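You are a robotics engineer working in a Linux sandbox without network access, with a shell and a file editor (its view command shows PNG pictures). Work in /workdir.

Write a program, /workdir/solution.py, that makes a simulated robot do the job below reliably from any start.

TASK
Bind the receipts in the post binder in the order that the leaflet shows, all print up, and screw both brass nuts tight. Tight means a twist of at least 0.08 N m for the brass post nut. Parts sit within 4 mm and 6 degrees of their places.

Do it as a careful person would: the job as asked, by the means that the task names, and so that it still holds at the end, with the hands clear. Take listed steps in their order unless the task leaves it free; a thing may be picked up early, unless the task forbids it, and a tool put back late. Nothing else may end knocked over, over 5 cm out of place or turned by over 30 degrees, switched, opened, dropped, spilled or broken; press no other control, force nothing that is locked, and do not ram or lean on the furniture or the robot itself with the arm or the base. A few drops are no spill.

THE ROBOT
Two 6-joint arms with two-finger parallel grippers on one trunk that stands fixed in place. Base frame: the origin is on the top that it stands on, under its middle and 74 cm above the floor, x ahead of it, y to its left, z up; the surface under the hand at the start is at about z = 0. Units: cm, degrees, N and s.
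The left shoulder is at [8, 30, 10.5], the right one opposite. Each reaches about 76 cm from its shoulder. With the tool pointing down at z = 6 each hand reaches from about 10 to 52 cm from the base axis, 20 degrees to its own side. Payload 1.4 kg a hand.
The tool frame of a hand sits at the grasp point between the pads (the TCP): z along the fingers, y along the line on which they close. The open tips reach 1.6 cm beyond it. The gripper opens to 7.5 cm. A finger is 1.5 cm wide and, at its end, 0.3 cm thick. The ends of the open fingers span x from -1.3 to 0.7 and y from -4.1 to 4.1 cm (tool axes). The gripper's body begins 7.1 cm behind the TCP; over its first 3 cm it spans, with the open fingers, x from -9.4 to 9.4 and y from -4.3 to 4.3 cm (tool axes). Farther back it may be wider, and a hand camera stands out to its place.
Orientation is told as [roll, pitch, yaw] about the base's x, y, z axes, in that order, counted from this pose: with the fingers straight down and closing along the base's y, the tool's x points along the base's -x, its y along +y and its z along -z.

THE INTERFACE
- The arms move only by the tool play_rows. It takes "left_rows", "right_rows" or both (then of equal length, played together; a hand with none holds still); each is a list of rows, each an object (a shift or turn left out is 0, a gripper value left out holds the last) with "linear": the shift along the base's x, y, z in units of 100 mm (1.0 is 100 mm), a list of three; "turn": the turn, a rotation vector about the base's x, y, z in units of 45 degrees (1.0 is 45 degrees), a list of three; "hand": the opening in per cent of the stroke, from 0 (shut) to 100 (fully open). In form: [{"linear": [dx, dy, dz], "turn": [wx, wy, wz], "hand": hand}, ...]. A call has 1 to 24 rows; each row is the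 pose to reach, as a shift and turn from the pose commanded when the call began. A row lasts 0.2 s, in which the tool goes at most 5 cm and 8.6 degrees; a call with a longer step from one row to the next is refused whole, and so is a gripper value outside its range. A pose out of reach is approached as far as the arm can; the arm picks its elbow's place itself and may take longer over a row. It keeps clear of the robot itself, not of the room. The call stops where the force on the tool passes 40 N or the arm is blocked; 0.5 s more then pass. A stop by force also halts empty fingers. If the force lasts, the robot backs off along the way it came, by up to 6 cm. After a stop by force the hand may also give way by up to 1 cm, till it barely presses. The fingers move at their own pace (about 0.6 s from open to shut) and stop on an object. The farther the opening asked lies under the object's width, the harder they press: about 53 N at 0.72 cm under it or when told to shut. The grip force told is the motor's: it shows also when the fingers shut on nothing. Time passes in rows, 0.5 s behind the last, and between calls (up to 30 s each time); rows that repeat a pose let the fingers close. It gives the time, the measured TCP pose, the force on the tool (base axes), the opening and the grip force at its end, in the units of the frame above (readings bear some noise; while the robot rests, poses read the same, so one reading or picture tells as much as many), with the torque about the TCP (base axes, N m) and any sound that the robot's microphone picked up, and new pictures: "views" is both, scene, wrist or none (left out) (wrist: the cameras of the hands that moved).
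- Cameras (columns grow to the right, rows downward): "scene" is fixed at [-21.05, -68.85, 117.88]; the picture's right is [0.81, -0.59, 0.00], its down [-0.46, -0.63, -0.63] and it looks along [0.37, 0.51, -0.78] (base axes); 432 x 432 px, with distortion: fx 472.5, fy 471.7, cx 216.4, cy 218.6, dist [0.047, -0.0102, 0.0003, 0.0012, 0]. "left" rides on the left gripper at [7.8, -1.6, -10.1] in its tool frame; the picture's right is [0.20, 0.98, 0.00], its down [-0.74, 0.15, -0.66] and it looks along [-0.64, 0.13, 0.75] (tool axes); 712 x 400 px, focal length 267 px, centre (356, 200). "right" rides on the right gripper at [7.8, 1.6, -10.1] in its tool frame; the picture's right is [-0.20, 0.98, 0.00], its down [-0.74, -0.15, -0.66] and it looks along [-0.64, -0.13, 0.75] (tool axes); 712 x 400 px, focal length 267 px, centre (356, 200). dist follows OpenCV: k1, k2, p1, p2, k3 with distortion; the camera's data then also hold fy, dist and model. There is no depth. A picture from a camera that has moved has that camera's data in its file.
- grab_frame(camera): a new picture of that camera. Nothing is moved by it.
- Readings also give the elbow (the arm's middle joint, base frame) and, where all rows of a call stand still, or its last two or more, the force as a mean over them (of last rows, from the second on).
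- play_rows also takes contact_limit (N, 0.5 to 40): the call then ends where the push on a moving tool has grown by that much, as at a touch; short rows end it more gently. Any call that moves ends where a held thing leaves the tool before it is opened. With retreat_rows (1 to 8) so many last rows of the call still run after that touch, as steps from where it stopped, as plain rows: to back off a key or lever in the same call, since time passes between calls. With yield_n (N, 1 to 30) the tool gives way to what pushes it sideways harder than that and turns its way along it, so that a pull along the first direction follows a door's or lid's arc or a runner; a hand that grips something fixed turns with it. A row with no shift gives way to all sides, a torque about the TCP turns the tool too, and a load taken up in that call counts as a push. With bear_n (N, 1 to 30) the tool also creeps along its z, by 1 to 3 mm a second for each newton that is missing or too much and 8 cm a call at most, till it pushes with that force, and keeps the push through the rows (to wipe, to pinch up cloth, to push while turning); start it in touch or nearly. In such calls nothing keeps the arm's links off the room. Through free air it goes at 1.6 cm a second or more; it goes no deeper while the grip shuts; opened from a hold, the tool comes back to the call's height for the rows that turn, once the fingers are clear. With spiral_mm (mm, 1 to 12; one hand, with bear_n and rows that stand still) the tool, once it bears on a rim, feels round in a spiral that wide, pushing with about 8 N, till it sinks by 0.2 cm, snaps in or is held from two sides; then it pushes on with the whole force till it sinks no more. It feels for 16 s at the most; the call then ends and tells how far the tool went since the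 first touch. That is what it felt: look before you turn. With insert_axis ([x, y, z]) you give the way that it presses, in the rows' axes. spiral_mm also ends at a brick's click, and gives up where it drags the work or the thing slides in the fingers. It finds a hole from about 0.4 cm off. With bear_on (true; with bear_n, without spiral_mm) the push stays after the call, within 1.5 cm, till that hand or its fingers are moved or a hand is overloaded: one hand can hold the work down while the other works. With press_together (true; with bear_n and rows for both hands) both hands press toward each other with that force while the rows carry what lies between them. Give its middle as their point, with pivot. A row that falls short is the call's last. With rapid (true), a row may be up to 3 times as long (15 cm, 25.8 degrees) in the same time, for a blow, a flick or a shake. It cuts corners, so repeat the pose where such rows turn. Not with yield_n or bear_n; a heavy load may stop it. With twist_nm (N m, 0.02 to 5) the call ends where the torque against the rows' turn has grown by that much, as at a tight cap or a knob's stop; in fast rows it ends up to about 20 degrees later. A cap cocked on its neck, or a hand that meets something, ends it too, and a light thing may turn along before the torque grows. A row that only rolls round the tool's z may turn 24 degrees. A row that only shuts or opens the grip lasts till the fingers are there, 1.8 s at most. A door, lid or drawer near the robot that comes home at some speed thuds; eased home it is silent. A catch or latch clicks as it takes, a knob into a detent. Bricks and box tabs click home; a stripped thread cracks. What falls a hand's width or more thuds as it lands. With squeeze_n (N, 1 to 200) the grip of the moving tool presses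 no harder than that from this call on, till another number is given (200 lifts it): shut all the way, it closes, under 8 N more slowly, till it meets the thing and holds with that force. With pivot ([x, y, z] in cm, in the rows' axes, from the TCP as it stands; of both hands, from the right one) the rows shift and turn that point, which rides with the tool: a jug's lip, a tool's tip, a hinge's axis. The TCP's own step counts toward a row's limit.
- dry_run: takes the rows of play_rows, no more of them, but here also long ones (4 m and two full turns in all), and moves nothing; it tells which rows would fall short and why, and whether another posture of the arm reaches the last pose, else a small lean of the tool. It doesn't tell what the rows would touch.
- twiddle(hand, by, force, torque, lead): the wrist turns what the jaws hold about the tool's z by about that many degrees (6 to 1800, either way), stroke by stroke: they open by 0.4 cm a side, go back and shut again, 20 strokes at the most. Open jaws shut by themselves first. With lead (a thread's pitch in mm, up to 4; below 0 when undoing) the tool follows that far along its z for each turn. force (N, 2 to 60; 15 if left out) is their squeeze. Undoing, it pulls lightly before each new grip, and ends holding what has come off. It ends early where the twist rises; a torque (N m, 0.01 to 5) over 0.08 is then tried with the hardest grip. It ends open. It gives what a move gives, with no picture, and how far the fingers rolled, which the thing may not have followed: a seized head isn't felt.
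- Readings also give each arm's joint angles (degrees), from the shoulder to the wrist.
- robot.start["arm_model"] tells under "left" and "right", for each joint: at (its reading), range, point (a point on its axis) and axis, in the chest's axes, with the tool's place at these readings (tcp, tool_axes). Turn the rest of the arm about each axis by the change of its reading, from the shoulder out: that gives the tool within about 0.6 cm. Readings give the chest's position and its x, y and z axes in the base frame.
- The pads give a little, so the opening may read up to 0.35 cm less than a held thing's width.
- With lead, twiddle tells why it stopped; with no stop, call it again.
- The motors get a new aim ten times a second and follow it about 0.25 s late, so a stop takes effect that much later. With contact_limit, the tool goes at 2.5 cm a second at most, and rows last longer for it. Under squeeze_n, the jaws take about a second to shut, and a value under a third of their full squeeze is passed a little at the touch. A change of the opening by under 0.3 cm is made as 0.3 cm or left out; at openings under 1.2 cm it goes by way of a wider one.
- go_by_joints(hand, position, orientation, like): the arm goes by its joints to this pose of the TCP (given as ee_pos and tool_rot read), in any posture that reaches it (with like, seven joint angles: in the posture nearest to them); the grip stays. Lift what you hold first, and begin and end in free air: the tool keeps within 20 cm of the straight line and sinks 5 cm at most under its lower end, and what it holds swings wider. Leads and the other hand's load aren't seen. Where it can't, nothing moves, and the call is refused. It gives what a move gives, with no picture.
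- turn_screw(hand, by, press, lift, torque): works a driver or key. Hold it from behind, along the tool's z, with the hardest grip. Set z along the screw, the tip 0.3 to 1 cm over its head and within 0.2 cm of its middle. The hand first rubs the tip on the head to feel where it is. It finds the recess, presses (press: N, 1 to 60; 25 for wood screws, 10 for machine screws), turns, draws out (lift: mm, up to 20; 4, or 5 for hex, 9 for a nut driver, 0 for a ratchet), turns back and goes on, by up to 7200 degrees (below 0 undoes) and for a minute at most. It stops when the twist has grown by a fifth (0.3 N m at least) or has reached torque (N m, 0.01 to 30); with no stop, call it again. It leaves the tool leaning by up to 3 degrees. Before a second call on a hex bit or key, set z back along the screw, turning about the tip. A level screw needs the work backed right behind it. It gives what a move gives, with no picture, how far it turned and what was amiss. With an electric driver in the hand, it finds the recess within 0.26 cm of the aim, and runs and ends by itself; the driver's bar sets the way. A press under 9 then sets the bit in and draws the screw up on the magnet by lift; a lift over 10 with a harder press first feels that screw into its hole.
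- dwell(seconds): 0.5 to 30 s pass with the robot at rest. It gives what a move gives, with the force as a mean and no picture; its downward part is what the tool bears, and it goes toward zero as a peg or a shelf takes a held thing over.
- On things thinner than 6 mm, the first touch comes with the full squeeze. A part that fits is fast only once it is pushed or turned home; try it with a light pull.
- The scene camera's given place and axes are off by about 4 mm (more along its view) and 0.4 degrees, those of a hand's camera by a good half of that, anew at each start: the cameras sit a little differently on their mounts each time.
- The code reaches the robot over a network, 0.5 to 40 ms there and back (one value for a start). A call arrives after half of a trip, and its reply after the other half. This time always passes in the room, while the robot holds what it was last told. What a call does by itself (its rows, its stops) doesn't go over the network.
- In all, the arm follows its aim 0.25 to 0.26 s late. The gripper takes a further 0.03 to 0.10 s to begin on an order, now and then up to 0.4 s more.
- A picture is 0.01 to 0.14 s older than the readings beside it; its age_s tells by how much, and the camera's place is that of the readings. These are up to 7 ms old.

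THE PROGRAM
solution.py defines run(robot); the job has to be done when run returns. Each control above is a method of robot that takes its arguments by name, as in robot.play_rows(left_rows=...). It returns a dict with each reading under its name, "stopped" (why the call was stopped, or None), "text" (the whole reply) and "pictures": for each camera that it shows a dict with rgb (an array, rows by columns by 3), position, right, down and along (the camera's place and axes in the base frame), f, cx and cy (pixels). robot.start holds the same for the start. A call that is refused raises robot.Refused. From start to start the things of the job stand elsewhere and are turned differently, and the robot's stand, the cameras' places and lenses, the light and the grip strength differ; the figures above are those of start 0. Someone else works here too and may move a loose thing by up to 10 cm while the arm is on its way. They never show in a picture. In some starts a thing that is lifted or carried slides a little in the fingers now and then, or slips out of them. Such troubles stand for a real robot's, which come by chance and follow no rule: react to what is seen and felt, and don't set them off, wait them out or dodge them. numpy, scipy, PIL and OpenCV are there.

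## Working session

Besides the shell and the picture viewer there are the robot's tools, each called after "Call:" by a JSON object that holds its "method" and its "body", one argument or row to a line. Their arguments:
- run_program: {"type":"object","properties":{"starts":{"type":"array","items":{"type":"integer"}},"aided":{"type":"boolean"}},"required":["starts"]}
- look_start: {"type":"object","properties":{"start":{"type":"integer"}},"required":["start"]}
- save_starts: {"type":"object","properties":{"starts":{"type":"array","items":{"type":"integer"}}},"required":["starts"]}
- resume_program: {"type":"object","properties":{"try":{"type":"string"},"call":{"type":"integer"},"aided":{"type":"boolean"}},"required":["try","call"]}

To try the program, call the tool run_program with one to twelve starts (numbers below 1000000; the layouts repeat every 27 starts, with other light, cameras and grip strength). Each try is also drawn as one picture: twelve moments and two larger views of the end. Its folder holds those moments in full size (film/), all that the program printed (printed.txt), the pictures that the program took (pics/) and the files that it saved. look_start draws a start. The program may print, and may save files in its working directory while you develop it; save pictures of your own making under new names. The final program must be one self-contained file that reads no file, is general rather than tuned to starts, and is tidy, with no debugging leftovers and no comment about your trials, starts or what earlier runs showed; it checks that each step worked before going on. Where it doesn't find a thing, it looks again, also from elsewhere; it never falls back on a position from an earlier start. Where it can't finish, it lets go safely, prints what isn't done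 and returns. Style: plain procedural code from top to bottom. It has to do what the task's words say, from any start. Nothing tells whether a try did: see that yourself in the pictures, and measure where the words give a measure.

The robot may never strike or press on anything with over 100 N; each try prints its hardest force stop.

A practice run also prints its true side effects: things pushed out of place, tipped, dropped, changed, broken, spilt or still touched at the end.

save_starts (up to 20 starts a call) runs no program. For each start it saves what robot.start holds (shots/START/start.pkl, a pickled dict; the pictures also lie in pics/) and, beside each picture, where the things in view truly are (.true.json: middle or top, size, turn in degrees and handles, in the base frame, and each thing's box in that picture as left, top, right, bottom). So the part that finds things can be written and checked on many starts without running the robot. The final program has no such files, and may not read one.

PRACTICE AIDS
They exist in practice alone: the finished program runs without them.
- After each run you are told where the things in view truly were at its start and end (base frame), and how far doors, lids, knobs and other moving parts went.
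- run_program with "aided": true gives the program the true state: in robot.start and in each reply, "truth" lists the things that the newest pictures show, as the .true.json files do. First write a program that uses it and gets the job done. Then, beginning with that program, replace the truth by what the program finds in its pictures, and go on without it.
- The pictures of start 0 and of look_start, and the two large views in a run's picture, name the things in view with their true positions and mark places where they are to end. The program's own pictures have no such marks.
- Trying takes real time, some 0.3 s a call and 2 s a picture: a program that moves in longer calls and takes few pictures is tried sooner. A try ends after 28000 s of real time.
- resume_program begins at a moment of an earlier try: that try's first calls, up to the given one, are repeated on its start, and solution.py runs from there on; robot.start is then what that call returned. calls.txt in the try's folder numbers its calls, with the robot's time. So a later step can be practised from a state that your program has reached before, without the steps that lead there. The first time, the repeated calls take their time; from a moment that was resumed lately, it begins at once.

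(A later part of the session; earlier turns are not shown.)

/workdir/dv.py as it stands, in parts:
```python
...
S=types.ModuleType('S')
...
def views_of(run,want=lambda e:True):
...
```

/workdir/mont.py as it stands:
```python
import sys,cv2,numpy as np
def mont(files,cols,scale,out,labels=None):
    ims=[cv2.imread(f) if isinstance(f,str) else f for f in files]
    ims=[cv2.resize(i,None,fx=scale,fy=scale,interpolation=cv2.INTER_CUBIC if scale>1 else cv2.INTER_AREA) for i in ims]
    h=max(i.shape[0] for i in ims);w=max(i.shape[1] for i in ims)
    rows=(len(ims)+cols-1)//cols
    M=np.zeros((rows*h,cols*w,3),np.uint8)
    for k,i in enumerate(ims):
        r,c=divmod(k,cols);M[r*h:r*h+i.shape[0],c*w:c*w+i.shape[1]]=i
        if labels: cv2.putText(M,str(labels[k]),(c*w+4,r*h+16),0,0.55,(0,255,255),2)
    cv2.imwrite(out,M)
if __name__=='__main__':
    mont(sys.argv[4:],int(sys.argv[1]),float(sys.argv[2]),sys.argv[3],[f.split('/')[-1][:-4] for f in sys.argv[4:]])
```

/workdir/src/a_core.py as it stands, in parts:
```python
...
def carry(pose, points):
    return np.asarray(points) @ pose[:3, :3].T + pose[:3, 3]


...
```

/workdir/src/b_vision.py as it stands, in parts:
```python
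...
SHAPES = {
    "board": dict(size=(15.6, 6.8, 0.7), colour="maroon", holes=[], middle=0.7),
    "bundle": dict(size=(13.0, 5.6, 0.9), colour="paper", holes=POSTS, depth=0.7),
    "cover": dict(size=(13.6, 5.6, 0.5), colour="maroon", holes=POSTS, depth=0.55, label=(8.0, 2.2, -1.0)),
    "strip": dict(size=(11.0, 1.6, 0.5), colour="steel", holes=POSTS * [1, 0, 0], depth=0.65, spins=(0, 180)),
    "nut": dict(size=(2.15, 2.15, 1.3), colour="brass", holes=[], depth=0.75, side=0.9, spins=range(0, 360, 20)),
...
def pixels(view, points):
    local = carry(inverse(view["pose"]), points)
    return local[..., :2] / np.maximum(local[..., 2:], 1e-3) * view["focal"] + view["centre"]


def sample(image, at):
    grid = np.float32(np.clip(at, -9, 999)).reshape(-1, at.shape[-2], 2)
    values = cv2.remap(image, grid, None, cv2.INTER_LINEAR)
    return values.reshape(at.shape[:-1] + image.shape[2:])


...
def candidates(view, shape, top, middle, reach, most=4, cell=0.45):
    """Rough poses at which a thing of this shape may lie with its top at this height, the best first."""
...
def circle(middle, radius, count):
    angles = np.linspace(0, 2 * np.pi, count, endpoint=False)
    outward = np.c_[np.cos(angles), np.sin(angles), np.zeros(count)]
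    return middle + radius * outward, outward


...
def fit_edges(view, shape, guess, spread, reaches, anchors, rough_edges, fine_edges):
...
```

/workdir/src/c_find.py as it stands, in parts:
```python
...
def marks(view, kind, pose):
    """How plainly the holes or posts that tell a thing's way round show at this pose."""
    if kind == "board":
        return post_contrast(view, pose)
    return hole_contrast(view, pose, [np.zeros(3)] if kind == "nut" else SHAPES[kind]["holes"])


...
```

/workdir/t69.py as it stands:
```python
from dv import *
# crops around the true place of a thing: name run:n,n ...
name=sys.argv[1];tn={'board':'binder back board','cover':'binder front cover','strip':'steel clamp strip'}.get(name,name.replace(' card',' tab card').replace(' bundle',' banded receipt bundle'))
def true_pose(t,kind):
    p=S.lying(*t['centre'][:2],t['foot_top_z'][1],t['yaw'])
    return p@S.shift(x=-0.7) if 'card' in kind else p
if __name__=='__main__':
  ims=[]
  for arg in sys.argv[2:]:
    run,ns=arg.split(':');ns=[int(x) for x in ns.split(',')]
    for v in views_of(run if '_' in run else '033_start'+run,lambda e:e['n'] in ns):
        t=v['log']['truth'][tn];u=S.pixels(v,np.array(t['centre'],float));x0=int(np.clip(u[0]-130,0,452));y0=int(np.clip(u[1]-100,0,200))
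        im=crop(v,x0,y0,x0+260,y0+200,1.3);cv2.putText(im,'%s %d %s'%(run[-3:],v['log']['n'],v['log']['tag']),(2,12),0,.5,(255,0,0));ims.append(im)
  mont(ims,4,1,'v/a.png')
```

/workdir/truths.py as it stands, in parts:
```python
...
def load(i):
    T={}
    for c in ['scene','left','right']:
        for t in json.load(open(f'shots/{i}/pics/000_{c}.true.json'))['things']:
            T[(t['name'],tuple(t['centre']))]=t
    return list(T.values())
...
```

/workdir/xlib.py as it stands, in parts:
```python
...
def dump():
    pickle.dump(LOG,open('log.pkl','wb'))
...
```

```bash
cd /workdir && cat src/e_task.py
```

```text
# ---------------------------------------------------------------- picking up and laying down

def over(hand, tool, height):
    """The pose so far above this one, leaning if it has to."""
    pose = leaned(hand, shift(z=height) @ tool)
    if pose is None:
        raise Trouble("a pose is out of reach")
    return pose


def ahead_of(hand, pose):
    """The pose a little higher from which the approach to this one begins."""
    return forward(hand, reach(hand, pose) - RUN_UP * [0, 1, 0.5, 0, 0, 0] + arms[hand]["offset"])


def locate(hand, name):
    """Looks at a thing from well above, and notes its pose."""
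    seen = find_again(look_at(hand, things[name][:3, 3]), name, 14)
    if seen is None:
        lose(name, things[name])
        raise Trouble("it is not where it was")
    things[name] = seen


def close_in(hand, name, grip):
    """Goes over a thing and looks until its pose is known from near by.  Gives the tool's pose on it."""
    moved = np.inf
    for _ in range(5):
        cost, pose = easiest(hand, name, things[name], grip, least=1)
        if cost == np.inf:
            raise Trouble("another grip is needed")
        if moved < 1.3:
            return pose @ grip
        above = over(hand, pose @ grip, 4.5)
        travel(hand, ahead_of(hand, above), opening_for(name))
        approach(hand, reach(hand, above), learn=0.7)
        seen = find_again(look(hand), name, 8)
        note("close", name, seen, things[name])
        if seen is None:
            locate(hand, name)
            travel(hand, ahead_of(hand, above), opening_for(name))
        else:
            things[name] = seen
        moved = np.linalg.norm((things[name] - pose)[:3, 3])
    raise Trouble("its place is not clear")


def has_hold(hand, name):
    """Whether the fingers press, and are as far apart as they are on this thing."""
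    width = shape_of(name)["size"][1]
    return width - 0.5 < arms[hand]["width"] < width * 1.15 + 0.1 and arms[hand]["squeeze"] > 5


def pick(hand, name, grip):
    """Takes a thing with this grip and lifts it a little."""
    arm = arms[hand]
    room["trying"] = (name, hand, grip)
    tool = close_in(hand, name, grip)
    pose = tool @ inverse(grip)
    held_off = max(shape_of(name)["depth"] - pose[2, 3], 0)  # by the table, at a thin thing that lies on it
    bias = arm["bias"]
    for _ in range(3):
        approach(hand, reach(hand, tool), learn=0 if held_off else 0.4)
        too_high = (tool_pose(hand) - tool)[2, 3] - held_off
        if -0.19 - held_off < too_high < 0.1:
            break
    if too_high > (0.7 if name in NUTS else 0.4):
        note("gripped", name, tool, hand)
        arm["bias"] = bias
        raise Trouble("the fingers do not get down beside it")
    set_fingers(hand, 0)
    note("gripped", name, tool, hand)
    if not has_hold(hand, name):
        raise Trouble("the fingers missed it")
    arm["holds"], arm["grasped"], arm["took at"] = name, inverse(tool_pose(hand)) @ pose, tool_pose(hand)
    room["moved"].add(name)
    lose(name, pose)
    slide(hand, over(hand, tool, 4.5))
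    see_held(hand, look(hand))


def check_hold(hand):
    if not has_hold(hand, arms[hand]["holds"]):
        raise Trouble("it slipped out of the fingers")


def see_held(hand, view):
    """Measures how the held thing sits in the fingers, where it may have slid.  False if the picture does not tell."""
    arm = arms[hand]
    check_hold(hand)
    name, expected, fits = arm["holds"], tool_pose(hand) @ arm["grasped"], []
    spread = [0.3, 0.3, 0.3, 2, 2, 0.1] if name in NUTS else [1, 0.3, 0.35, 2, 4, 3]
    for slid in (0, -0.3, 0.3) if name in NUTS else (0, -0.9, 0.9, -1.8, 1.8):
        fits.append(fit(view, shape_of(name), expected @ shift(x=slid), spread))
        if fits[-1]["agree"] > 0.9:
            break
    found = max(fits, key=lambda one: one["agree"])
    if name == "strip":
        holes = find_rounds(view, found["pose"], shape_of(name)["holes"], [(0, 0.33)], 2.0)
        found = fit(view, shape_of(name), expected, spread, (4,), holes) if len(holes) == 2 else found
    note("held", name, found, expected)
    if found["agree"] >= 0.6:
        arm["grasped"] = inverse(tool_pose(hand)) @ found["pose"]
    return found["agree"] >= 0.6


def fingertip_depth(hand):
    """How far the fingertips reach below the bottom of what they hold, if they do."""
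    arm = arms[hand]
    tips = carry(inverse(arm["grasped"]), [(-0.95, 0, FINGER_END), (0.55, 0, FINGER_END)])
    return max(-tips[:, 2].min() - shape_of(arm["holds"])["size"][2], 0)


def lay_down(hand, tool):
    """Takes the tool to a pose at which what it holds lies on the table or on a rest, and lets go."""
    arm = arms[hand]
    name, above = arm["holds"], over(hand, tool, 4.5)
    travel(hand, above)
    check_hold(hand)
    approach(hand, reach(hand, tool), learn=0)
    set_fingers(hand, opening_for(name))
    pose = tool @ arm["grasped"]
    arm["holds"], things[name] = None, levelled(pose, min(lying_heights(kind_of(name)), key=lambda top: abs(top + 0.3 - pose[2, 3])))
    slide(hand, above)


def relay(name, hand, grip, spot):
    """Moves a thing to a spot from which it is easier to take, if a look at that spot shows it to be bare."""
    view, points = look_at(hand, spot[:3, 3]), carry(spot, footprint(name))
    take_stock(view)
    for other in [other for other in things if other != "board" and gap_to(points, things[other], other) < 4]:
        seen = find_again(view, other, 3)
        things[other] = things[other] if seen is None else seen
    clutter = clutter_at(view, name, spot)
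    note("relay", name, hand, grip, spot, len(clutter))
    if len(clutter) > 8:
        room["clutter"] += list(clutter[::8])
        return
    pick(hand, name, grip)
    room["clutter"].append(spot[:3, 3])
    lay_down(hand, shift(z=fingertip_depth(hand)) @ spot @ inverse(arms[hand]["grasped"]))
    room["clutter"].clear()


def draw_in(name):
    """Draws a thing that lies too far off for any grip nearer, with the shut fingers behind it."""
    hand = nearest_hand(things[name][:3, 3])
    locate(hand, name)
    pose, (length, width, _) = things[name], shape_of(name)["size"]
    away = np.sign(pose[:2, 1] @ (pose[:2, 3] - shoulder_of(hand)))
    way, hooks = shift(*pose[:3, 1] * away * -10), []
    for along, lean in itertools.product(np.linspace(-0.38, 0.38, 5) * length, range(0, 44, 2)):
        behind = carry(pose, [along, away * (width / 2 + 2.4), 0])
        hook = facing(hand, *bearing_of(hand, behind), 0.75 * np.sin(np.radians(lean)), lean) @ shift(-FINGER_MIDDLE, 0, -FINGER_END)
        body = carry(hook, np.vstack([FINGERS * [1, 0.2, 1], PALM]))
        if leeway(joints_for(hand, shift(z=2) @ hook)) > 1 and is_clear(body, floor=-3) and carry(hook, WRIST_MOTOR)[0] < SILL:
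            hooks.append((lean + 2 * abs(along) + 10 * max(4 - leaflet_gap(body), 0), hook))
    if not hooks:
        raise Trouble("it is out of reach")
    hook = min(hooks, key=lambda choice: choice[0])[1]
    note("draw in", name, hook, way)
    travel(hand, over(hand, hook, 4), opening=0)
    lose(name, way @ pose)
    slide(hand, shift(z=-0.2) @ hook, step=0.8)
    slide(hand, way @ shift(z=-0.2) @ hook, step=0.7)
    slide(hand, shift(*pose[:3, 1] * away * 2) @ way @ shift(z=4) @ hook)


# ---------------------------------------------------------------- the binder

HOVER = 0.6  # the gap between a thing and the studs before it is dipped onto them
STUD_MIDDLES = POSTS + [0, 0, POST_TOP - BOARD_TOP - 0.4]
STUD_RINGS = [(-0.45, 0.25), (0.3, 0.25), (0.4, 0.17)]  # a stud's radius at heights above its middle
CAPTURE = 0.055  # about how far off a hole may be and still go down its post
DRIFT = 0.07  # how far a dip takes the tool towards the shoulder
GIVE = 0.07  # how far the tool seems to sink in a dip that ends on a stud's tip
ERRORS = np.array(list(itertools.product(np.arange(-0.45, 0.46, 0.03), repeat=2)))


def behind(view, shape, pose):
    """The view without the part that a thing at this pose hides."""
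    length, width, height = shape["size"]
    corners = [(x * (length / 2 + 0.3), y * (width / 2 + 0.3), z) for x in (-1, 1) for y in (-1, 1) for z in (0.2, -height)]
    border = cv2.convexHull(np.int32(np.clip(pixels(view, carry(pose, corners)), -999, 1999)))
    return dict(view, clear=cv2.fillConvexPoly(view["clear"].copy(), border, 0))


def see_top(view, guess, names):
    """The binder's pose and the studs that show, if the picture shows the topmost sheet of these things on the posts; else None."""
    sheets = [name for name in names if kind_of(name) not in METAL_KINDS]
    top = sheets[-1] if sheets else "board"
    shape, height = shape_of(top), sum(shape_of(name)["size"][2] for name in sheets)
    expected, spread = levelled(guess, BOARD_TOP + height), [1, 1, 0.6, 2, 2, 5]
    for rough in [expected] + candidates(view, shape, expected[2, 3], expected[:3, 3], 13, 2):
        if abs(wrap(yaw_of(rough) - yaw_of(guess))) > 90:
            rough = turned_round(shape, rough)
        open_view = behind(view, SHAPES["strip"], rough @ shift(0, 1.7, 0.5)) if "strip" in names else view
        found = fit_closely(open_view, shape, rough, spread, (0, -0.35, 0.35))
        bare = [middle for middle, nut in zip(STUD_MIDDLES, NUTS) if nut not in names]
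        studs = find_rounds(view, found["pose"] @ shift(z=-height), bare, STUD_RINGS, 0.7 if sheets else 1.3)
        for _ in range(0 if sheets else 2):
            found = fit(view, shape, rough, spread, anchors=studs)
            studs = find_rounds(view, found["pose"], bare, STUD_RINGS, 1.0)
        note("top", top, found, expected)
        if not shows_colour(open_view, shape, found["pose"]):
            continue
        if found["agree"] < 0.7 or found["seen"] < 0.3 or "bundle" in top and not may_be(view, found, top):
            continue
        if learn_offsets(view, found, BOARD_TOP + height):
            return levelled(found["pose"], found["pose"][2, 3] - height), studs
    return None, []


def see_binder(view, guess, names):
    """The binder's exact pose, if the picture shows it with these things on the posts; else None."""
    binder, studs = see_top(view, guess, names)
    if binder is None or len(studs) < (0 if "strip" in names else 1 if names else 2):
        return None
    if studs:
        middles, seen = map(np.array, zip(*studs))
        step = solve(lambda trial: 2 * (pixels(view, carry(binder @ nudge(trial), middles)) - seen).ravel(), np.zeros(6),
                     [0.2, 0.2, 0.1, 0.01, 0.01, 1.0 if len(studs) == 2 else 0.2], scale=5)[0]
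        note("studs", "", (seen - pixels(view, carry(binder, middles))).ravel(), step[[0, 1, 2, 5]])
        binder = binder @ nudge(step)
    if "strip" in names:
        newest = names[-1] in NUTS and names[-1] not in tight
        return binder if shows_strip(view, binder) and (not newest or shows_nut(view, binder, names[-1])) else None
    return binder


def shows_strip(view, binder):
    """Whether the picture shows the strip on the posts: lying on the cover, or caught on the posts' shoulders."""
    seated = binder @ shift(0, 1.7, sum(shape_of(name)["size"][2] for name in STACK))
    fits = [fit(view, dict(SHAPES["strip"], holes=[]), seated @ shift(z=z), [0.1, 0.1, 0.1, 1, 2, 1], (3,)) for z in (0, 0.8)]
    note("top", "strip", max(fits, key=lambda one: one["agree"]), seated)
    return max(found["agree"] for found in fits) > 0.4


def shows_nut(view, binder, name):
    """Whether the picture shows a nut on its post, at any height."""
    post = binder @ shift(*POSTS[NUTS.index(name)])
    heights = np.linspace(stack_height() + 1.3, seat_of(name)[2, 3] + 0.4, 4)
    fits = [fit(view, SHAPES["nut"], post @ shift(z=z), [0.15, 0.15, 0.3, 1, 1, 0.1], (4,)) for z in heights]
    note("top", name, max(fits, key=lambda one: one["agree"]), post)
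    return max(found["agree"] for found in fits) > 0.55


def keep_station(hand, binder):
    """Notes the binder's pose together with the arm's corrections, which hold best round there."""
    arm = arms[hand]
    arm["binder"] = things["board"] = binder
    arm["station"] = {key: arm[key] for key in ("offset", "doubt", "seen_at", "bias")}


def find_binder(hand, names):
    """The binder's rough pose, sought from well above and from several sides; None unless it bears just these things."""
    for aside in (0, -8, 8):
        view = look_at(hand, things["board"][:3, 3] + [0, aside, 0], BOARD_TOP + stack_height())
        arms[hand]["doubt"] = arms[hand]["doubt"] + np.eye(6) * 0.3 ** 2
        binder = see_top(view, things["board"], names)[0]
        if binder is not None:
            return binder
    return None


def measure_binder(hand, tool, opening, names):
    """Measures the binder with the empty hand at this pose in the binder's frame.  False unless it bears just these things."""
    arm = arms[hand]
    make_way_for(hand)
    arm.update(arm.get("station", {}))
    binder = arm["binder"] if "binder" in arm and apart(arm["binder"], things["board"]) < 3.5 else None
    for _ in range(4):
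        binder = find_binder(hand, names) if binder is None else binder
        if binder is None:
            if not names:
                lose("board", things["board"])
            return False
        pose = over(hand, binder @ tool, 0)
        travel(hand, ahead_of(hand, pose), opening)
        approach(hand, reach(hand, pose))
        seen = see_binder(look(hand), binder, names)
        if seen is not None:
            keep_station(hand, seen)
            if np.linalg.norm((seen - binder)[:3, 3]) < 1.0:
                return True
        binder = seen
    return False


def sunk_below(hand, pose):
    """How far below this pose the held thing is."""
    return (pose - tool_pose(hand) @ arms[hand]["grasped"])[2, 3]


def nearness(offset, spread):
    return np.exp(-((ERRORS - offset) ** 2).sum(axis=1) / (2 * spread ** 2))


def dip_onto_studs(hand, touching, belief):
    """Aims the held thing where it is likeliest to go onto the studs, and dips it.  Gives how far off it was aimed.

    The belief tells for each of the ERRORS how likely it is that the thing has to be aimed that far off."""
    arm = arms[hand]
    holes = np.zeros((1, 3)) if arm["holds"] in NUTS else shape_of(arm["holds"])["holes"]
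    chances = np.array([belief @ nearness(error, CAPTURE) for error in ERRORS])
    q = reach(hand, shift(*ERRORS[chances.argmax()]) @ touching @ inverse(arm["grasped"]))
    for _ in range(4):
        approach(hand, q - shoulder_turn(hand, q, HOVER), learn=0.4)
        gap = -sunk_below(hand, touching)
        landing = forward(hand, arm["q"] + arm["offset"] + shoulder_turn(hand, arm["q"], gap)) @ arm["grasped"]
        offset = (carry(landing, holes) - carry(touching, holes))[:, :2].mean(axis=0)
        if gap > 0.2 and belief @ nearness(offset, CAPTURE) > 0.55 * chances.max():
            break
    check_hold(hand)
    dip(hand, gap + (1.2 if arm["holds"] in NUTS else 1.0))
    note("dip", arm["holds"], offset, arm["aim off"], gap, sunk_below(hand, touching), hand)
    return offset


def lift_off_studs(hand, touching):
    for _ in range(3):
        if sunk_below(hand, touching) > -0.9:
            dip(hand, -sunk_below(hand, touching) - 1.8)


def press_past_shoulders(hand, touching):
    """Presses a thing that is on the studs harder and harder, until it slips over the shoulders of the posts."""
    name, first = arms[hand]["holds"], sunk_below(hand, touching)
    for depth in (1.2, 2.3):
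        dip(hand, depth)
        note("press", name, depth, sunk_below(hand, touching))
        if sunk_below(hand, touching) - first > min(0.8, rise_to_tips(name) - 1.0):
            return True
    return name == "strip"


def shows_studs(hand):
    """Whether the studs show above the held thing's holes."""
    arm, view = arms[hand], look(hand)
    see_held(hand, view)
    studs = carry(tool_pose(hand) @ arm["grasped"], shape_of(arm["holds"])["holes"])
    studs[:, 2] = carry(arm["binder"], STUD_MIDDLES)[:, 2]
    return len(find_rounds(view, np.eye(4), studs, STUD_RINGS, 0.7, least=0.28)) > 0


def thread_sheet(hand, touching):
    """Gets the held thing's holes over the posts, trying about until it sinks."""
    arm = arms[hand]
    spread = 0.09 if arm["holds"] == "strip" else 0.06
    belief = nearness(arm["aim off"], spread) + 0.03 * nearness(arm["aim off"], 0.18)
    for number in range(10):
        if not see_held(hand, look(hand)) and (number == 0 or arm["holds"] != "strip"):
            raise Trouble("it is not to be seen in the fingers")
        offset = dip_onto_studs(hand, touching, belief)
        on_studs = sunk_below(hand, touching) > 0.55
        if on_studs and press_past_shoulders(hand, touching):
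            if not shows_studs(hand):
                raise Trouble("it went down beside the posts")
            arm["aim off"] = 0.65 * arm["aim off"] + 0.35 * offset
            return
        belief = belief * (1 - 0.75 * nearness(offset, CAPTURE)) * (1 if on_studs else 1 - 0.8 * nearness(offset, 0.12))
        lift_off_studs(hand, touching)
    raise Trouble("the holes do not find the studs")


def thread_nut(hand, touching):
    """Feels for the stud's tip with the rim of the held nut's hub, and then tries about until the nut sinks below that to the thread.

    The touch also tells how far the nut is from the camera, which the picture leaves in doubt."""
    arm = arms[hand]
    if not see_held(hand, look(hand)):
        raise Trouble("it is not to be seen in the fingers")
    belief, felt = nearness(arm["aim off"] + 0.3 * tool_pose(hand)[:2, 1], 0.09), False
    for _ in range(12):
        offset = dip_onto_studs(hand, touching, belief)
        below_tip = sunk_below(hand, touching) - GIVE
        if below_tip > 0.75:
            raise Trouble("it does not meet the stud")
        if felt and below_tip > 0.23:
            return
        if felt and below_tip > -0.2:
            belief = belief * (1 - 0.85 * nearness(offset, 0.09))
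        else:
            sight = (arm["grasped"] - arm["mount"])[:3, 3]
            arm["grasped"] = shift(*sight * below_tip / (tool_pose(hand)[2, :3] @ sight)) @ arm["grasped"]
            belief, felt = nearness(arm["aim off"], 0.09) + 0.1 * nearness(arm["aim off"], 0.2), True
        lift_off_studs(hand, touching)
    raise Trouble("it does not find the stud")


def thread(hand, seat):
    """Carries the held thing to the binder and gets it onto the studs."""
    arm = arms[hand]
    arm.update(arm["station"])
    touching = arm["binder"] @ seat @ shift(z=rise_to_tips(arm["holds"]))
    arm.setdefault("aim off", DRIFT * turn(z=bearing_of(hand, touching[:3, 3])[0])[:2, 0])
    travel(hand, over(hand, touching @ inverse(arm["grasped"]), HOVER + 1.7))
    (thread_nut if arm["holds"] in NUTS else thread_sheet)(hand, touching)


def lower(hand, seat):
    """Carries the held thing down the posts, lets go and rises again."""
    arm = arms[hand]
    name, depth = arm["holds"], fingertip_depth(hand)
    tool = arm["binder"] @ seat @ shift(z=depth + 0.2 if depth > 0 else -0.1) @ inverse(arm["grasped"])
    depth_of_posts = -carry(inverse(tool) @ arm["binder"], POSTS + [0, 0, POST_TOP - BOARD_TOP])[:, 2].min()
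    if name not in NUTS:
        slide(hand, shift(z=max(depth_of_posts - 6.5, 0)) @ tool, step=0.8)
    note("lowered", name, tool)
    set_fingers(hand, opening_for(name))
    arm["holds"] = None
    lose(name, arm["binder"])
    slide(hand, over(hand, tool, rise_to_tips(name) + HOVER + 0.8))


def press_down(hand, name):
    """Pushes a thing that may have stuck on the posts down to its seat, with the shut fingers between them."""
    grip = grip_on(name, 90, 0) @ shift(z=-shape_of(name)["depth"])
    poses = arms[hand]["binder"] @ shift(0, 1.7, seat_of(name)[2, 3]) @ np.array([turn(), turn(z=180)])
    tool = max(poses @ grip, key=lambda pose: leeway(joints_for(hand, pose)))
    above = over(hand, tool, rise_to_tips(name) + 1.5)
    travel(hand, above, opening=0)
    slide(hand, over(hand, tool, 0), step=0.6)
    dip(hand, 2.3)
    note("pressed down", name, hand, tool)
    slide(hand, above)


def viewpoint_for(name, grip, seat):
    return seat @ shift(z=rise_to_tips(name) + HOVER + 0.8) @ grip


def is_seated(name, hand, grip, seat):
    """Whether a thing that was let go at the binder is in its place there.  If it is not, it is pushed down once."""
    if measure_binder(hand, viewpoint_for(name, grip, seat), opening_for(name), bound + [name]):
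        return True
    if name in NUTS or room.pop("let go", None) != name:
        return False
    press_down(hand, name)
    return is_seated(name, hand, grip, seat)


def bind(name):
    """Takes a thing one step towards its place on the posts."""
    seek("board")
    grips = grips_for_binder(name)
    if not grips:
        raise Trouble("the binder is out of reach")
    if name not in things and name in room["moved"] and np.linalg.norm(likely_place(name) - things["board"][:2, 3]) < 7:
        room["trying"] = (name, *grips[0][1:3])
        if is_seated(name, *grips[0][1:]):
            bound.append(name)
            return
    seek(name)
    cost, hand, grip, seat = plan_binding(name, grips)
    plan = plan_relay(name, grips) if cost > grips[0][0] + RELAY + 9 else (np.inf,)
    if plan[0] < cost:
        relay(name, *plan[1:])
    elif cost == np.inf:
        draw_in(name)
    else:
        note("plan", name, hand, grip, seat)
        room["trying"] = (name, hand, grip)
        if not measure_binder(hand, viewpoint_for(name, grip, seat), opening_for(name), bound):
            raise Trouble("the binder is not to be seen")
        pick(hand, name, grip)
        thread(hand, seat)
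        lower(hand, seat)
        room["let go"] = name
        binder = see_binder(look(hand), arms[hand]["binder"], bound + [name])
        if binder is not None:
            keep_station(hand, binder)
            bound.append(name)


# ---------------------------------------------------------------- the nuts

PITCH = 0.08
# The squeeze in N and the twist in N m with which a nut is run down, and with which it is tightened.
# The second twist is well above what counts as tight, and less than it takes to turn the binder.
RUNNING, TIGHTENING = (20, 0.08), (27, 0.12)
THREAD_TURNS = 4.5  # a nut that resists sooner than this is not at its seat


def plan_strokes(name):
    """The hand and the grip that turn a nut furthest at a stroke, and the nut's yaws through that stroke."""
    yaws, plans = np.arange(360, -360, -6), []
    for hand, lean in itertools.product(SIDE, (0, 16, 32)):
        centre, grip = (arms[hand].get("binder", things["board"]) @ seat_of(name))[:3, 3], grip_on(name, 0, lean)
        costs = strain(hand, name, np.array([lying(*centre, yaw) for yaw in yaws]), grip, lifts=(-0.5, 2), at_binder=True, least=4)
        for run in np.split(np.arange(len(yaws)), np.flatnonzero(np.isinf(costs))):
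            if len(run) > 5:
                plans.append((costs[run[1:]].mean() - len(run) + lean + setbacks(name, hand, grip) / 3, hand, grip, yaws[run[1:]]))
    if not plans:
        raise Trouble("it is out of reach")
    return min(plans, key=lambda plan: plan[0])[1:]


def centre_on_nut(hand, grip, centre, yaw):
    """Brings the open fingers round a nut on its post, by looking at it.  Gives the middle of its top."""
    approach(hand, reach(hand, lying(*centre, yaw) @ grip), learn=0.4)
    found = fit(look(hand), SHAPES["nut"], shift(*centre), [0.4, 0.4, 0.3, 1, 1, 0.1], (8, 5))
    note("top", "first nut", found, shift(*centre))
    if found["agree"] < 0.5:
        raise Trouble("it is not to be seen on its post")
    tool = lying(*found["pose"][:3, 3], yaw) @ grip
    for _ in range(3):
        if np.abs(tool_pose(hand) - tool)[:3, 3].max() > 0.2:
            approach(hand, reach(hand, tool), learn=0.4)
    return found["pose"][:3, 3]


def tighten(name):
    """Screws a nut down stroke by stroke, until it has several times stood firm against short and slow strokes."""
    hand, grip, yaws = plan_strokes(name)
    arm, room["trying"] = arms[hand], (name, hand, grip)
    seat = seat_of(name) @ turn(z=np.median(yaws) - yaw_of(things["board"]))
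    if not measure_binder(hand, viewpoint_for(name, grip, seat), opening_for(name), bound):
        if measure_binder(hand, viewpoint_for(name, grip, seat), opening_for(name), bound[:-1]):
            bound.pop()
        raise Trouble("it is not to be seen on its post")
    centre = (arm["binder"] @ seat_of(name))[:3, 3]
    travel(hand, lying(*centre, yaws[0]) @ shift(z=2) @ grip, 5.0)
    stops, resisted = 0, False
    for _ in range(3000 // (6 * len(yaws)) + 18):
        squeeze, twist = TIGHTENING if resisted else RUNNING
        centre = centre_on_nut(hand, grip, centre, yaws[0])
        set_fingers(hand, 0, squeeze)
        if not has_hold(hand, name):
            raise Trouble("the fingers missed it")
        turned = -np.arange(2.5, 31, 2.5) if resisted else yaws[1:] - yaws[0]
        stroke = [reach(hand, lying(*centre, yaws[0] + angle) @ shift(z=PITCH * angle / 360) @ grip) for angle in turned]
        follow(hand, stroke, twist_nm=twist)
        reached = np.abs(np.array(stroke) - arm["q"]).sum(axis=1).argmin()
        room["turns"][name] -= turned[reached] / 360
        stops = stops + 1 if "torque" in arm["stopped by"] else stops if resisted else 0
        resisted = "torque" in arm["stopped by"]
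        note("stroke", name, hand, stops, centre, stroke)
        set_fingers(hand, 5.0)
        if stops >= (4 if room["turns"][name] > THREAD_TURNS else 8):
            tight.append(name)
            return slide(hand, over(hand, tool_pose(hand), 3.5))
        follow(hand, [reach(hand, lying(*centre, yaws[0] + angle) @ shift(z=0.3) @ grip) for angle in turned[reached::-1]])
    raise Trouble("it does not get tight")


# ---------------------------------------------------------------- the job

def recover():
    """After trouble: lifts the hands clear, and puts what a hand still holds back where it took it."""
    room["failed"].append(room.pop("trying", (None,) * 3))
    for hand, arm in arms.items():
        name = arm["holds"]
        if name is not None and not has_hold(hand, name):
            lose(name, tool_pose(hand))
            arm["holds"] = name = None
        if name is None and arm["width"] > 0.5:
            set_fingers(hand, min(arm["width"] + 1.7, 7.5))
        at_posts = not is_clear(carry(tool_pose(hand), BODY) - [0, 0, 1], floor=-3)
        slide(hand, over(hand, tool_pose(hand), max((12 if at_posts else 7) - tool_pose(hand)[2, 3], 0)))
        if name is not None:
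            lay_down(hand, shift(z=0.1) @ arm["took at"])


def prepare(robot):
    start_arms(robot)
    room.update({"moved": set(), "rests": {}, "clutter": [], "lost at": {}, "hints": [], "failed": [], "vain searches": [],
                 "turns": dict.fromkeys(NUTS, 0.0)})
    for hand in SIDE:
        learn_mount(hand, robot.start["pictures"][hand])
        take_stock(make_view(hand, robot.start["pictures"][hand]))


def stand_ready():
    for hand in SIDE:
        slide(hand, leaned(hand, shift(z=3) @ tool_pose(hand)))
        travel(hand, forward(hand, raised(hand, arms[hand]["q"], CRUISE + 1, 19) + arms[hand]["offset"]))


def attempt(step, *arguments):
    """Takes a step.  If it goes wrong, says so and brings the hands back into order."""
    try:
        step(*arguments)
        room.pop("trying", None)
    except (Trouble, room["robot"].Refused) as trouble:
        print(*arguments, "-", trouble)
        note("TROUBLE", *arguments[:1] or [""], str(trouble))
        for _ in range(3):
            try:
                return recover()
            except (Trouble, room["robot"].Refused) as further:
                print("while clearing up -", further)
                note("TROUBLE", "recover", str(further))


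def withdraw():
    """Takes both hands well clear of the binder."""
    for hand in SIDE:
        make_way_for(other_than(hand))


def run(robot):
    prepare(robot)
    attempt(stand_ready)
    attempt(survey, ["board"])
    attempt(survey, missing(), 16)
    for name in STACK + NUTS:
        for _ in range(12):
            if name not in (tight if name in NUTS else bound) and max(map(room["vain searches"].count, ("board", name))) < 3:
                note("checkpoint", name)
                attempt(tighten if name in bound else bind, name)
        if name not in bound:
            break
    attempt(withdraw)
    undone = [name + " is not on the posts" for name in STACK + NUTS if name not in bound]
    undone += [name + " is not tight" for name in NUTS if name in bound and name not in tight]
    print("Not done: " + "; ".join(undone) if undone else "The receipts are bound and both nuts are tight.")
```

```bash
cd /workdir && cat > t71.py <<'EOF'
# strip recognition on all views: cache candidates
from dv import *
from t69 import true_pose
import sys
out=[]
for d in sorted(glob.glob('runs/033_*')):
    run=os.path.basename(d)
    for v in views_of(run,lambda e:e['tag'] in('look_at','close_in') and 'strip' not in e['bound'] and e['holds']!='strip'):
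        t=v['log']['truth'].get('steel clamp strip')
        if t is None: continue
        tp=true_pose(t,'strip');sh=S.SHAPES['strip']
        if tp[2,3]>3: continue
        u=S.pixels(v,S.carry(tp,[(-4,0,0),(0,0,0),(4,0,0)]))
        vis=S.sample(v['clear'],u[None])[0].min()>0.99 and np.linalg.norm((tp-v['pose'])[:3,3])<40
        if not vis and v['log']['n']%5: continue
        mid=v['pose'][:3,3]+22*v['pose'][:3,2]
        gs=S.candidates(v,sh,1.8,mid,26,5)
        small={k:v[k] for k in('hand','pose','focal','centre','q')}
        out.append((run,v['log']['n'],v['log']['tag'],vis,tp,gs))
    print(run,len(out),flush=True)
pickle.dump(out,open('strip_c.pkl','wb'))
EOF
time python t71.py | tail -3
cat > t72.py <<'EOF'
from dv import *
import sys,collections
C=pickle.load(open('strip_c.pkl','rb'))
by=collections.defaultdict(dict)
for c in C: by[c[0]][c[1]]=c
sh=S.SHAPES['strip'];res=[]
def rims(r):
    def f(shape):
        rr=[S.circle(h,r,18) for h in shape['holes']]
        return np.vstack([x[0] for x in rr]),-np.vstack([x[1] for x in rr])
    return f
for run in list(by)[int(sys.argv[1])::2]:
    for v in views_of(run,lambda e:e['n'] in by[run]):
        _,n,tag,vis,tp,gs=by[run][v['log']['n']]
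        for g in gs:
            row={}
            for r in (0.33,0.28):
                S.hole_rims=rims(r)
                for st in (('body','body'),('face','body'),('face','face')):
                    f=S.fit_edges(v,sh,g,[1,1,.7,1,3,5],(12,8,5),(),*st)
                    row[r,st]=(f['agree'],f['seen'],S.marks(v,'strip',f['pose']),f['pose'])
            res.append((run,n,tag,vis,tp,np.linalg.norm((tp-v['pose'])[:3,3]),row))
pickle.dump(res,open('strip_r%s.pkl'%sys.argv[1],'wb'))
EOF
(python t72.py 0 & python t72.py 1; wait) 2>&1 | tail
```

```text
Traceback (most recent call last):
  File "/workdir/t72.py", line 3, in <module>
    C=pickle.load(open('strip_c.pkl','rb'))
                  ~~~~^^^^^^^^^^^^^^^^^^^^
FileNotFoundError: [Errno 2] No such file or directory: 'strip_c.pkl'
Traceback (most recent call last):
  File "/workdir/t72.py", line 3, in <module>
    C=pickle.load(open('strip_c.pkl','rb'))
                  ~~~~^^^^^^^^^^^^^^^^^^^^
FileNotFoundError: [Errno 2] No such file or directory: 'strip_c.pkl'Traceback (most recent call last):
  File "/workdir/t71.py", line 3, in <module>
    from t69 import true_pose
  File "/workdir/t69.py", line 3, in <module>
    name=sys.argv[1];tn={'board':'binder back board','cover':'binder front cover','strip':'steel clamp strip'}.get(name,name.replace(' card',' tab card').replace(' bundle',' banded receipt bundle'))
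         ~~~~~~~~^^^
IndexError: list index out of range

real	0m0.344s
user	0m0.492s
sys	0m0.048s
```

```bash
cd /workdir && sed -i 's/^name=sys.argv\[1\];/name=(sys.argv+[""])[1];/' t69.py && time python t71.py | tail -3; time (python t72.py 0 & python t72.py 1; wait) 2>&1 | tail
```

```text
033_start239 207
033_start240 223
033_start241 255
real	0m47.684s
user	0m44.592s
sys	0m2.662s

real	1m13.610s
user	2m23.144s
sys	0m0.998s
```

```bash
cd /workdir && cat > t73.py <<'EOF'
import pickle,numpy as np,collections
np.set_printoptions(precision=2,suppress=True,linewidth=200)
R=pickle.load(open('strip_r0.pkl','rb'))+pickle.load(open('strip_r1.pkl','rb'))
B,FB,FF=('body','body'),('face','body'),('face','face')
for label,keys in [('now',[(0.33,B),(0.33,FB)]),('.33+FF',[(0.33,B),(0.33,FB),(0.33,FF)]),('.28 B FF',[(0.28,B),(0.28,FF)]),('.28 all',[(0.28,B),(0.28,FB),(0.28,FF)]),('.33 B FF',[(0.33,B),(0.33,FF)])]:
    best=collections.defaultdict(list);fp=[]
    for run,n,tag,vis,tp,dist,row in R:
        a,s,m,p=max((row[k] for k in keys),key=lambda x:x[0])
        true=np.linalg.norm((p-tp)[:2,3])<4 and abs(abs(p[:2,0]@tp[:2,0])-1)<0.03
        if vis: best[run,n,tag,round(dist)].append((a if m>0.4 and true and s>.6 else 0,m))
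        if not true and m>0.4 and s>0.6: fp.append((round(a,2),round(m,2),run[-3:],n))
    A=np.array([max(v)[0] for v in best.values()]);D=np.array([k[3] for k in best])
    print(label,len(A),'near',[(t,round((A[D<27]>t).mean(),2)) for t in(.5,.6,.7,.78)],'far',[(t,round((A[D>=27]>t).mean(),2)) for t in(.5,.6,.7,.78)])
    print('   fp',[tuple(map(lambda x:float(x) if not isinstance(x,str) else x,f)) for f in sorted(fp)[::-1][:7]])
    if label=='.28 B FF':
        print([(k[0][-3:],k[1],k[3],round(float(max(v)[0]),2),round(float(max(v)[1]),2)) for k,v in best.items() if max(v)[0]<.78])
EOF
python t73.py | cut -c1-1500
```

```text
now 146 near [(0.5, np.float64(0.89)), (0.6, np.float64(0.85)), (0.7, np.float64(0.64)), (0.78, np.float64(0.49))] far [(0.5, np.float64(0.59)), (0.6, np.float64(0.53)), (0.7, np.float64(0.37)), (0.78, np.float64(0.27))]
   fp [(0.84, 0.9200000166893005, '230', 7.0), (0.83, 0.9200000166893005, '230', 7.0), (0.64, 0.4399999976158142, '240', 246.0), (0.63, 0.4000000059604645, '241', 551.0), (0.54, 0.4000000059604645, '227', 20.0), (0.5, 0.4399999976158142, '222', 475.0), (0.46, 0.4699999988079071, '229', 27.0)]
.33+FF 146 near [(0.5, np.float64(0.91)), (0.6, np.float64(0.91)), (0.7, np.float64(0.87)), (0.78, np.float64(0.72))] far [(0.5, np.float64(0.65)), (0.6, np.float64(0.65)), (0.7, np.float64(0.6)), (0.78, np.float64(0.55))]
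   fp [(0.84, 0.9200000166893005, '230', 7.0), (0.83, 0.9200000166893005, '230', 7.0), (0.64, 0.4399999976158142, '240', 246.0), (0.63, 0.4000000059604645, '241', 551.0), (0.62, 0.5, '241', 35.0), (0.58, 0.550000011920929, '222', 144.0), (0.55, 0.4399999976158142, '227', 20.0)]
.28 B FF 146 near [(0.5, np.float64(0.91)), (0.6, np.float64(0.91)), (0.7, np.float64(0.91)), (0.78, np.float64(0.87))] far [(0.5, np.float64(0.66)), (0.6, np.float64(0.66)), (0.7, np.float64(0.64)), (0.78, np.float64(0.63))]
   fp [(0.85, 0.46000000834465027, '230', 7.0), (0.76, 0.550000011920929, '239', 118.0), (0.64, 0.5, '222', 515.0), (0.62, 0.49000000953674316, '241', 35.0), (0.62, 0.4099999964237213, '240', 246.0), (0.58, 0.5600000023841858, '222', 144.0), (0.55, 0.550000011920929, '222', 144.0)]
[('216', 162, 33, 0.0, 0.16), ('219', 440, 37, 0.0, 0.07), ('222', 7, 29, 0.0, 0.08), ('222', 21, 39, 0.0, 0.26), ('222', 26, 27, 0.0, 0.07), ('222', 35, 36, 0.0, 0.13), ('222', 298, 40, 0.0, 0.23), ('222', 365, 18, 0.73, 1.56), ('222', 374, 33, 0.0, 0.36), ('222', 387, 39, 0.0, 0.05), ('222', 420, 29, 0.0, 0.21), ('222', 441, 32, 0.0, 0.39), ('222', 454, 39, 0.0, 0.05), ('222', 487, 29, 0.0, 0.26), ('222', 508, 33, 0.64, 0.53), ('222', 521, 39, 0.0, 0.05), ('222', 554, 29, 0.0, 0.32), ('229', 7, 31, 0.0, 0.06), ('229', 27, 39, 0.0, 0.22), ('229', 35, 40, 0.0, 0.46), ('229', 37, 39, 0.0, 0.5), ('229', 153, 38, 0.0, 0.32), ('229', 491, 23, 0.0, 0.05), ('229', 496, 23, 0.0, 0.05), ('233', 12, 35, 0.78, 0.9), ('233', 46, 37, 0.68, 0.45), ('233', 57, 31, 0.0, 0.26), ('240', 12, 40, 0.0, 0.38), ('230', 296, 39, 0.0, 0.15), ('239', 35, 26, 0.0, 0.15), ('239', 131, 34, 0.0, 0.42), ('239', 212, 27, 0.0, 0.05), ('239', 234, 25, 0.78, 0.93), ('239', 275, 27, 0.0, 0.1), ('239', 342, 27, 0.0, 0.1), ('241', 12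, 22, 0.0, 0.05), ('241', 38, 30, 0.0, 0.17), ('241', 435, 30, 0.0, 0.09), ('241', 481, 38, 0.0, 0.39), ('241', 505, 30, 0.0, 0.13), ('241', 551, 38, 0.0, 0.33), ('241', 575, 30, 0.0, 0.06), ('241', 621, 38, 0.0, 0.38)]
.28 all 146 near [(0.5, np.float64(0.91)), (0.6, np.float64(0.91)), (0.7, np.float64(0.91)), (0.78, np.float64(0.87))] far [(0.5, np.float64(0.66)), (0.6, np.float64(0.66)), (0.7, np.float64(0.64)), (0.78, np.float64(0.63))]
   fp [(0.86, 0.949999988079071, '230', 7.0), (0.76, 0.550000011920929, '239', 118.0), (0.69, 0.41999998688697815, '222', 515.0), (0.62, 0.49000000953674316, '241', 35.0), (0.58, 0.5600000023841858, '222', 144.0), (0.55, 0.550000011920929, '222', 144.0), (0.54, 0.46000000834465027, '229', 35.0)]
.33 B FF 146 near [(0.5, np.float64(0.91)), (0.6, np.float64(0.91)), (0.7, np.float64(0.87)), (0.78, np.float64(0.72))] far [(0.5, np.float64(0.66)), (0.6, np.float64(0.66)), (0.7, np.float64(0.61)), (0.78, np.float64(0.56))]
   fp [(0.82, 0.47999998927116394, '230', 7.0), (0.63, 0.4000000059604645, '241', 551.0), (0.62, 0.5, '241', 35.0), (0.58, 0.550000011920929, '222', 144.0), (0.55, 0.4399999976158142, '227', 20.0), (0.51, 0.47999998927116394, '222', 144.0), (0.45, 0.47999998927116394, '222', 45.0)]
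```

```bash
cd /workdir && python t69.py strip 229:491,496,7 239:35,212,118 241:12,435,38 222:26,7,365 230:7
```

```text
(no output)
```

View /workdir/v/a.png

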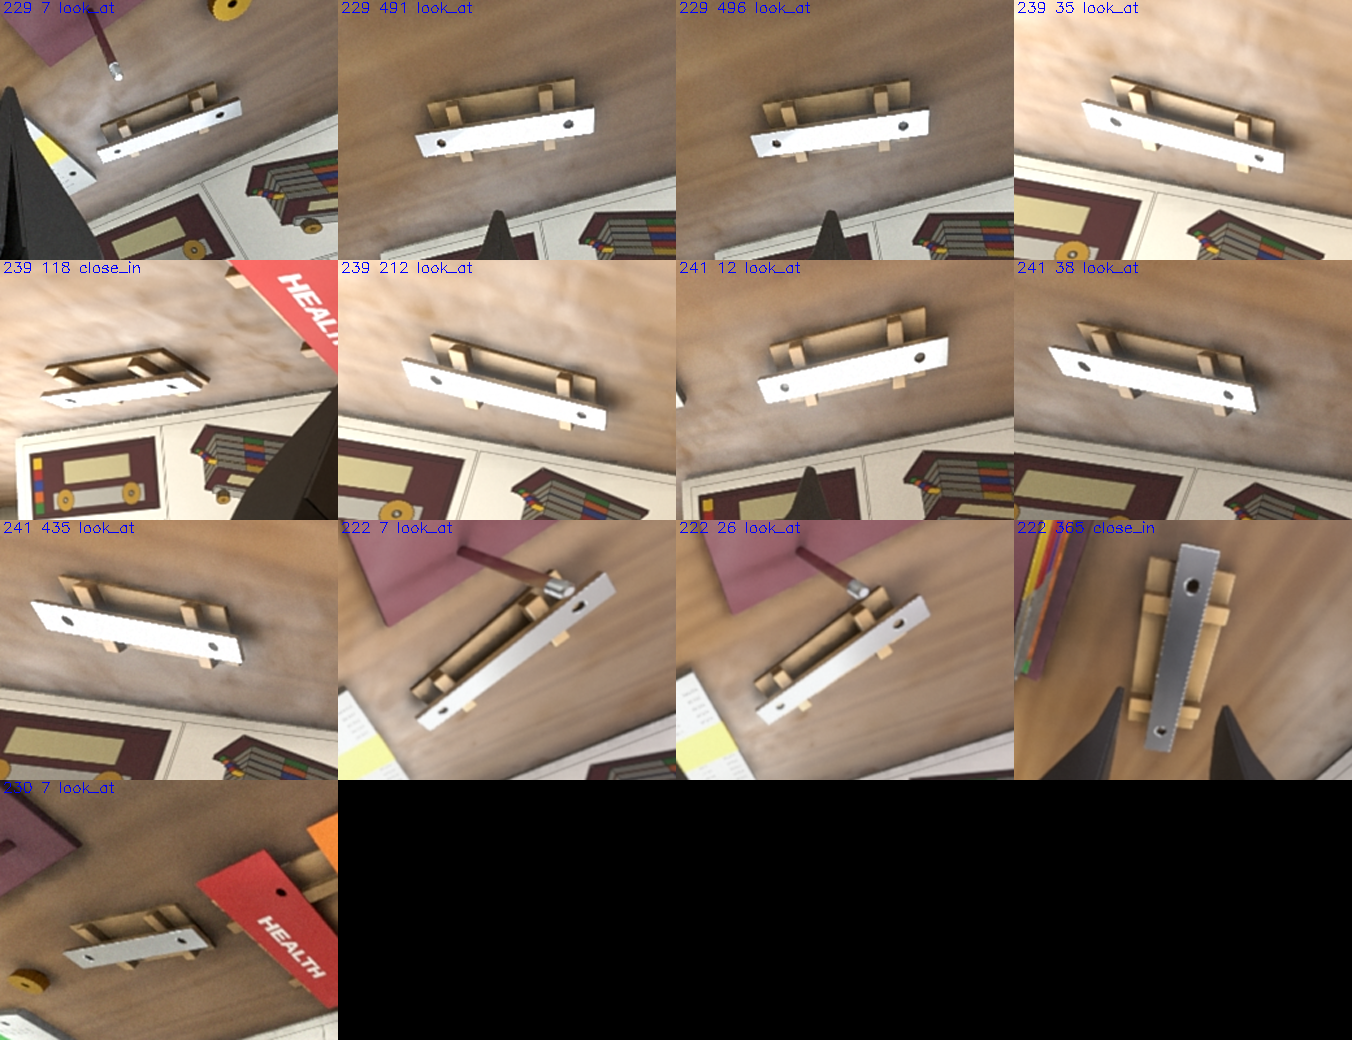

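```bash
cd /workdir && ./nt 033_start239 85 160 50 220; cat nt
```

```text
[87] == plan green bundle right flip lean -0 along 0 [0. 0. 1.1] [0. 0. 0.] from [ 20. -60.19 0.9 ] [ 0. 0. 120.]
[91] stud [ 0. -0.5] 0.73
[91] stud [ 0.75 -0.5 ] 0.57
[91] top green card ag 0.92 seen 0.89 d [ 0.19 -0.01 0.17] [ 0.11 0.01 -0.19] T[32.5, -22.7] y-90.0 t0 z[0.7, 0.9] T[32.5, -22.6] y-90.0 t0 z[0.0, 8.3]
[91] studs [-0.16 -0.48 0.54 -0.37] [-0. -0.01 -0.03 -0.22]
[95] close green bundle [-0.44 -0.07 0.01] [0. 0. 0.67] T[19.6, -60.4] y121.0 t0 z[0.0, 0.9]
[98] gripped [-0.01 -0.04 -0.03] F [0.1, -2.1, 4.9] T [0.18, -0.15, 0.01] w 5.5 g 59.7
[100] held green bundle ag 0.90 seen 0.90 d [-0.02 0.01 -0.05] [ 0.51 0.08 -0.09] T[19.6, -60.4] y121.0 t1 z[4.0, 5.1] 
[103] held green bundle ag 0.99 seen 0.90 d [ 0.01 0.02 -0.03] [ 0.29 0.25 -0.02] T[32.2, -21.8] y-90.0 t1 z[10.3, 11.5] 
[105] dip [0.02 0.05] exp [0.08 0.01] gap 0.60 sunk 1.00 
[106] press green bundle 1.2 2.14
[107] held green bundle ag 0.92 seen 0.90 d [ 0. -0.01 0.01] [ 0.03 -0.05 0.05] T[32.4, -22.0] y-90.0 t5 z[5.7, 7.4] 
[107] stud [0. 0.75] 0.64
[107] stud [0.5 1.75] 0.6
[108] lowered [-0.06 -0.02 0.22] F [6.0, 2.7, 1.7] T [-0.14, 0.02, 0.13] w 5.5 g 59.9
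[111] stud [-1.25 -0.25] 0.73
[111] stud [-0.5 0.25] 0.61
[111] top green bundle ag 0.94 seen 0.94 d [ 0.11 -0.13 0.17] [ 0.1 -0.38 0.07] T[32.4, -22.1] y-90.0 t0 z[0.9, 1.8] T[32.5, -22.6] y-90.0 t0 z[0.0, 8.3]
[111] studs [-1.12 -0.15 -0.32 0.83] [-0.05 0.06 -0.06 -0.3 ]
[111] == plan orange card right straight lean 16 along -1 [0. 0. 1.3] [ 0. 0. -0.] from [45.3 1.87 1.5 ] [ 0. 0. -1.46]
[115] stud [ 1.25 -3. ] 0.4
[115] stud [ 1.25 -1.75] 0.55
[115] top green bundle ag 0.93 seen 0.67 d [-0.1 0.09 -0.04] [-0.01 0.28 0.32] T[32.4, -22.1] y-90.0 t0 z[0.9, 1.8] T[32.5, -22.6] y-90.0 t0 z[0.0, 8.3]
[115] studs [ 1.25 -2.86 1.23 -1.74] [-0.08 0.08 -0.05 0.19]
[118] close orange card None T[47.1, 2.7] y-1.0 t0 z[1.3, 1.5]
[121] TROUBLE orange card another grip is needed
[127] == relay orange card right straight lean 24 along -1 [ 20. -60.19 0.2 ] [ 0. 0. -60.] from [46.81 2.92 1.51] [ 0. 0. -0.98] 0
[131] close orange card [-0.38 0.22 -0.01] [0. 0. 0.1] T[47.1, 2.7] y-1.0 t0 z[1.3, 1.5]
[135] gripped [0.07 0.1 0.05] F [2.0, -0.8, 4.4] T [0.04, 0.21, 0.1] w 5.47 g 59.7
[137] held orange card ag 0.98 seen 0.76 d [ 0.04 0.13 -0.01] [0.11 0.17 0.05] T[46.9, 2.7] y-1.0 t0 z[5.9, 6.2] 
[142] == plan orange card right straight lean 0 along -0 [0. 0. 1.3] [ 0. 0. -0.] from [ 20. -60.19 0.2 ] [ 0. 0. -60.]
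[145] stud [ 0.25 -1.5 ] 0.58
[145] stud [ 1. -2.] 0.52
[145] top green bundle ag 0.95 seen 0.96 d [ 0.04 -0.09 -0. ] [-0.27 0.27 -0.22] T[32.4, -22.1] y-90.0 t0 z[0.9, 1.8] T[32.5, -22.6] y-90.0 t0 z[0.0, 8.3]
[145] studs [ 0.51 -1.14 1.15 -1.98] [-0.01 0.06 -0.11 0.41]
[149] close orange card None T[20.0, -60.8] y-61.0 t0 z[0.0, 0.2]
[151] TROUBLE orange card it is not where it was
#!/bin/bash
# nt RUN lo hi [maxlines]: notes between calls
grep -v "None \['stops so far" /workdir/runs/$1*/notes.txt | awk -v lo=$2 -v hi=$3 '{n=substr($1,2)+0; if(n>=lo&&n<=hi) print}' | sed 's/ [0-9]*s\]/]/; s/  */ /g' | cut -c1-${5:-170} | head -${4:-40}
```

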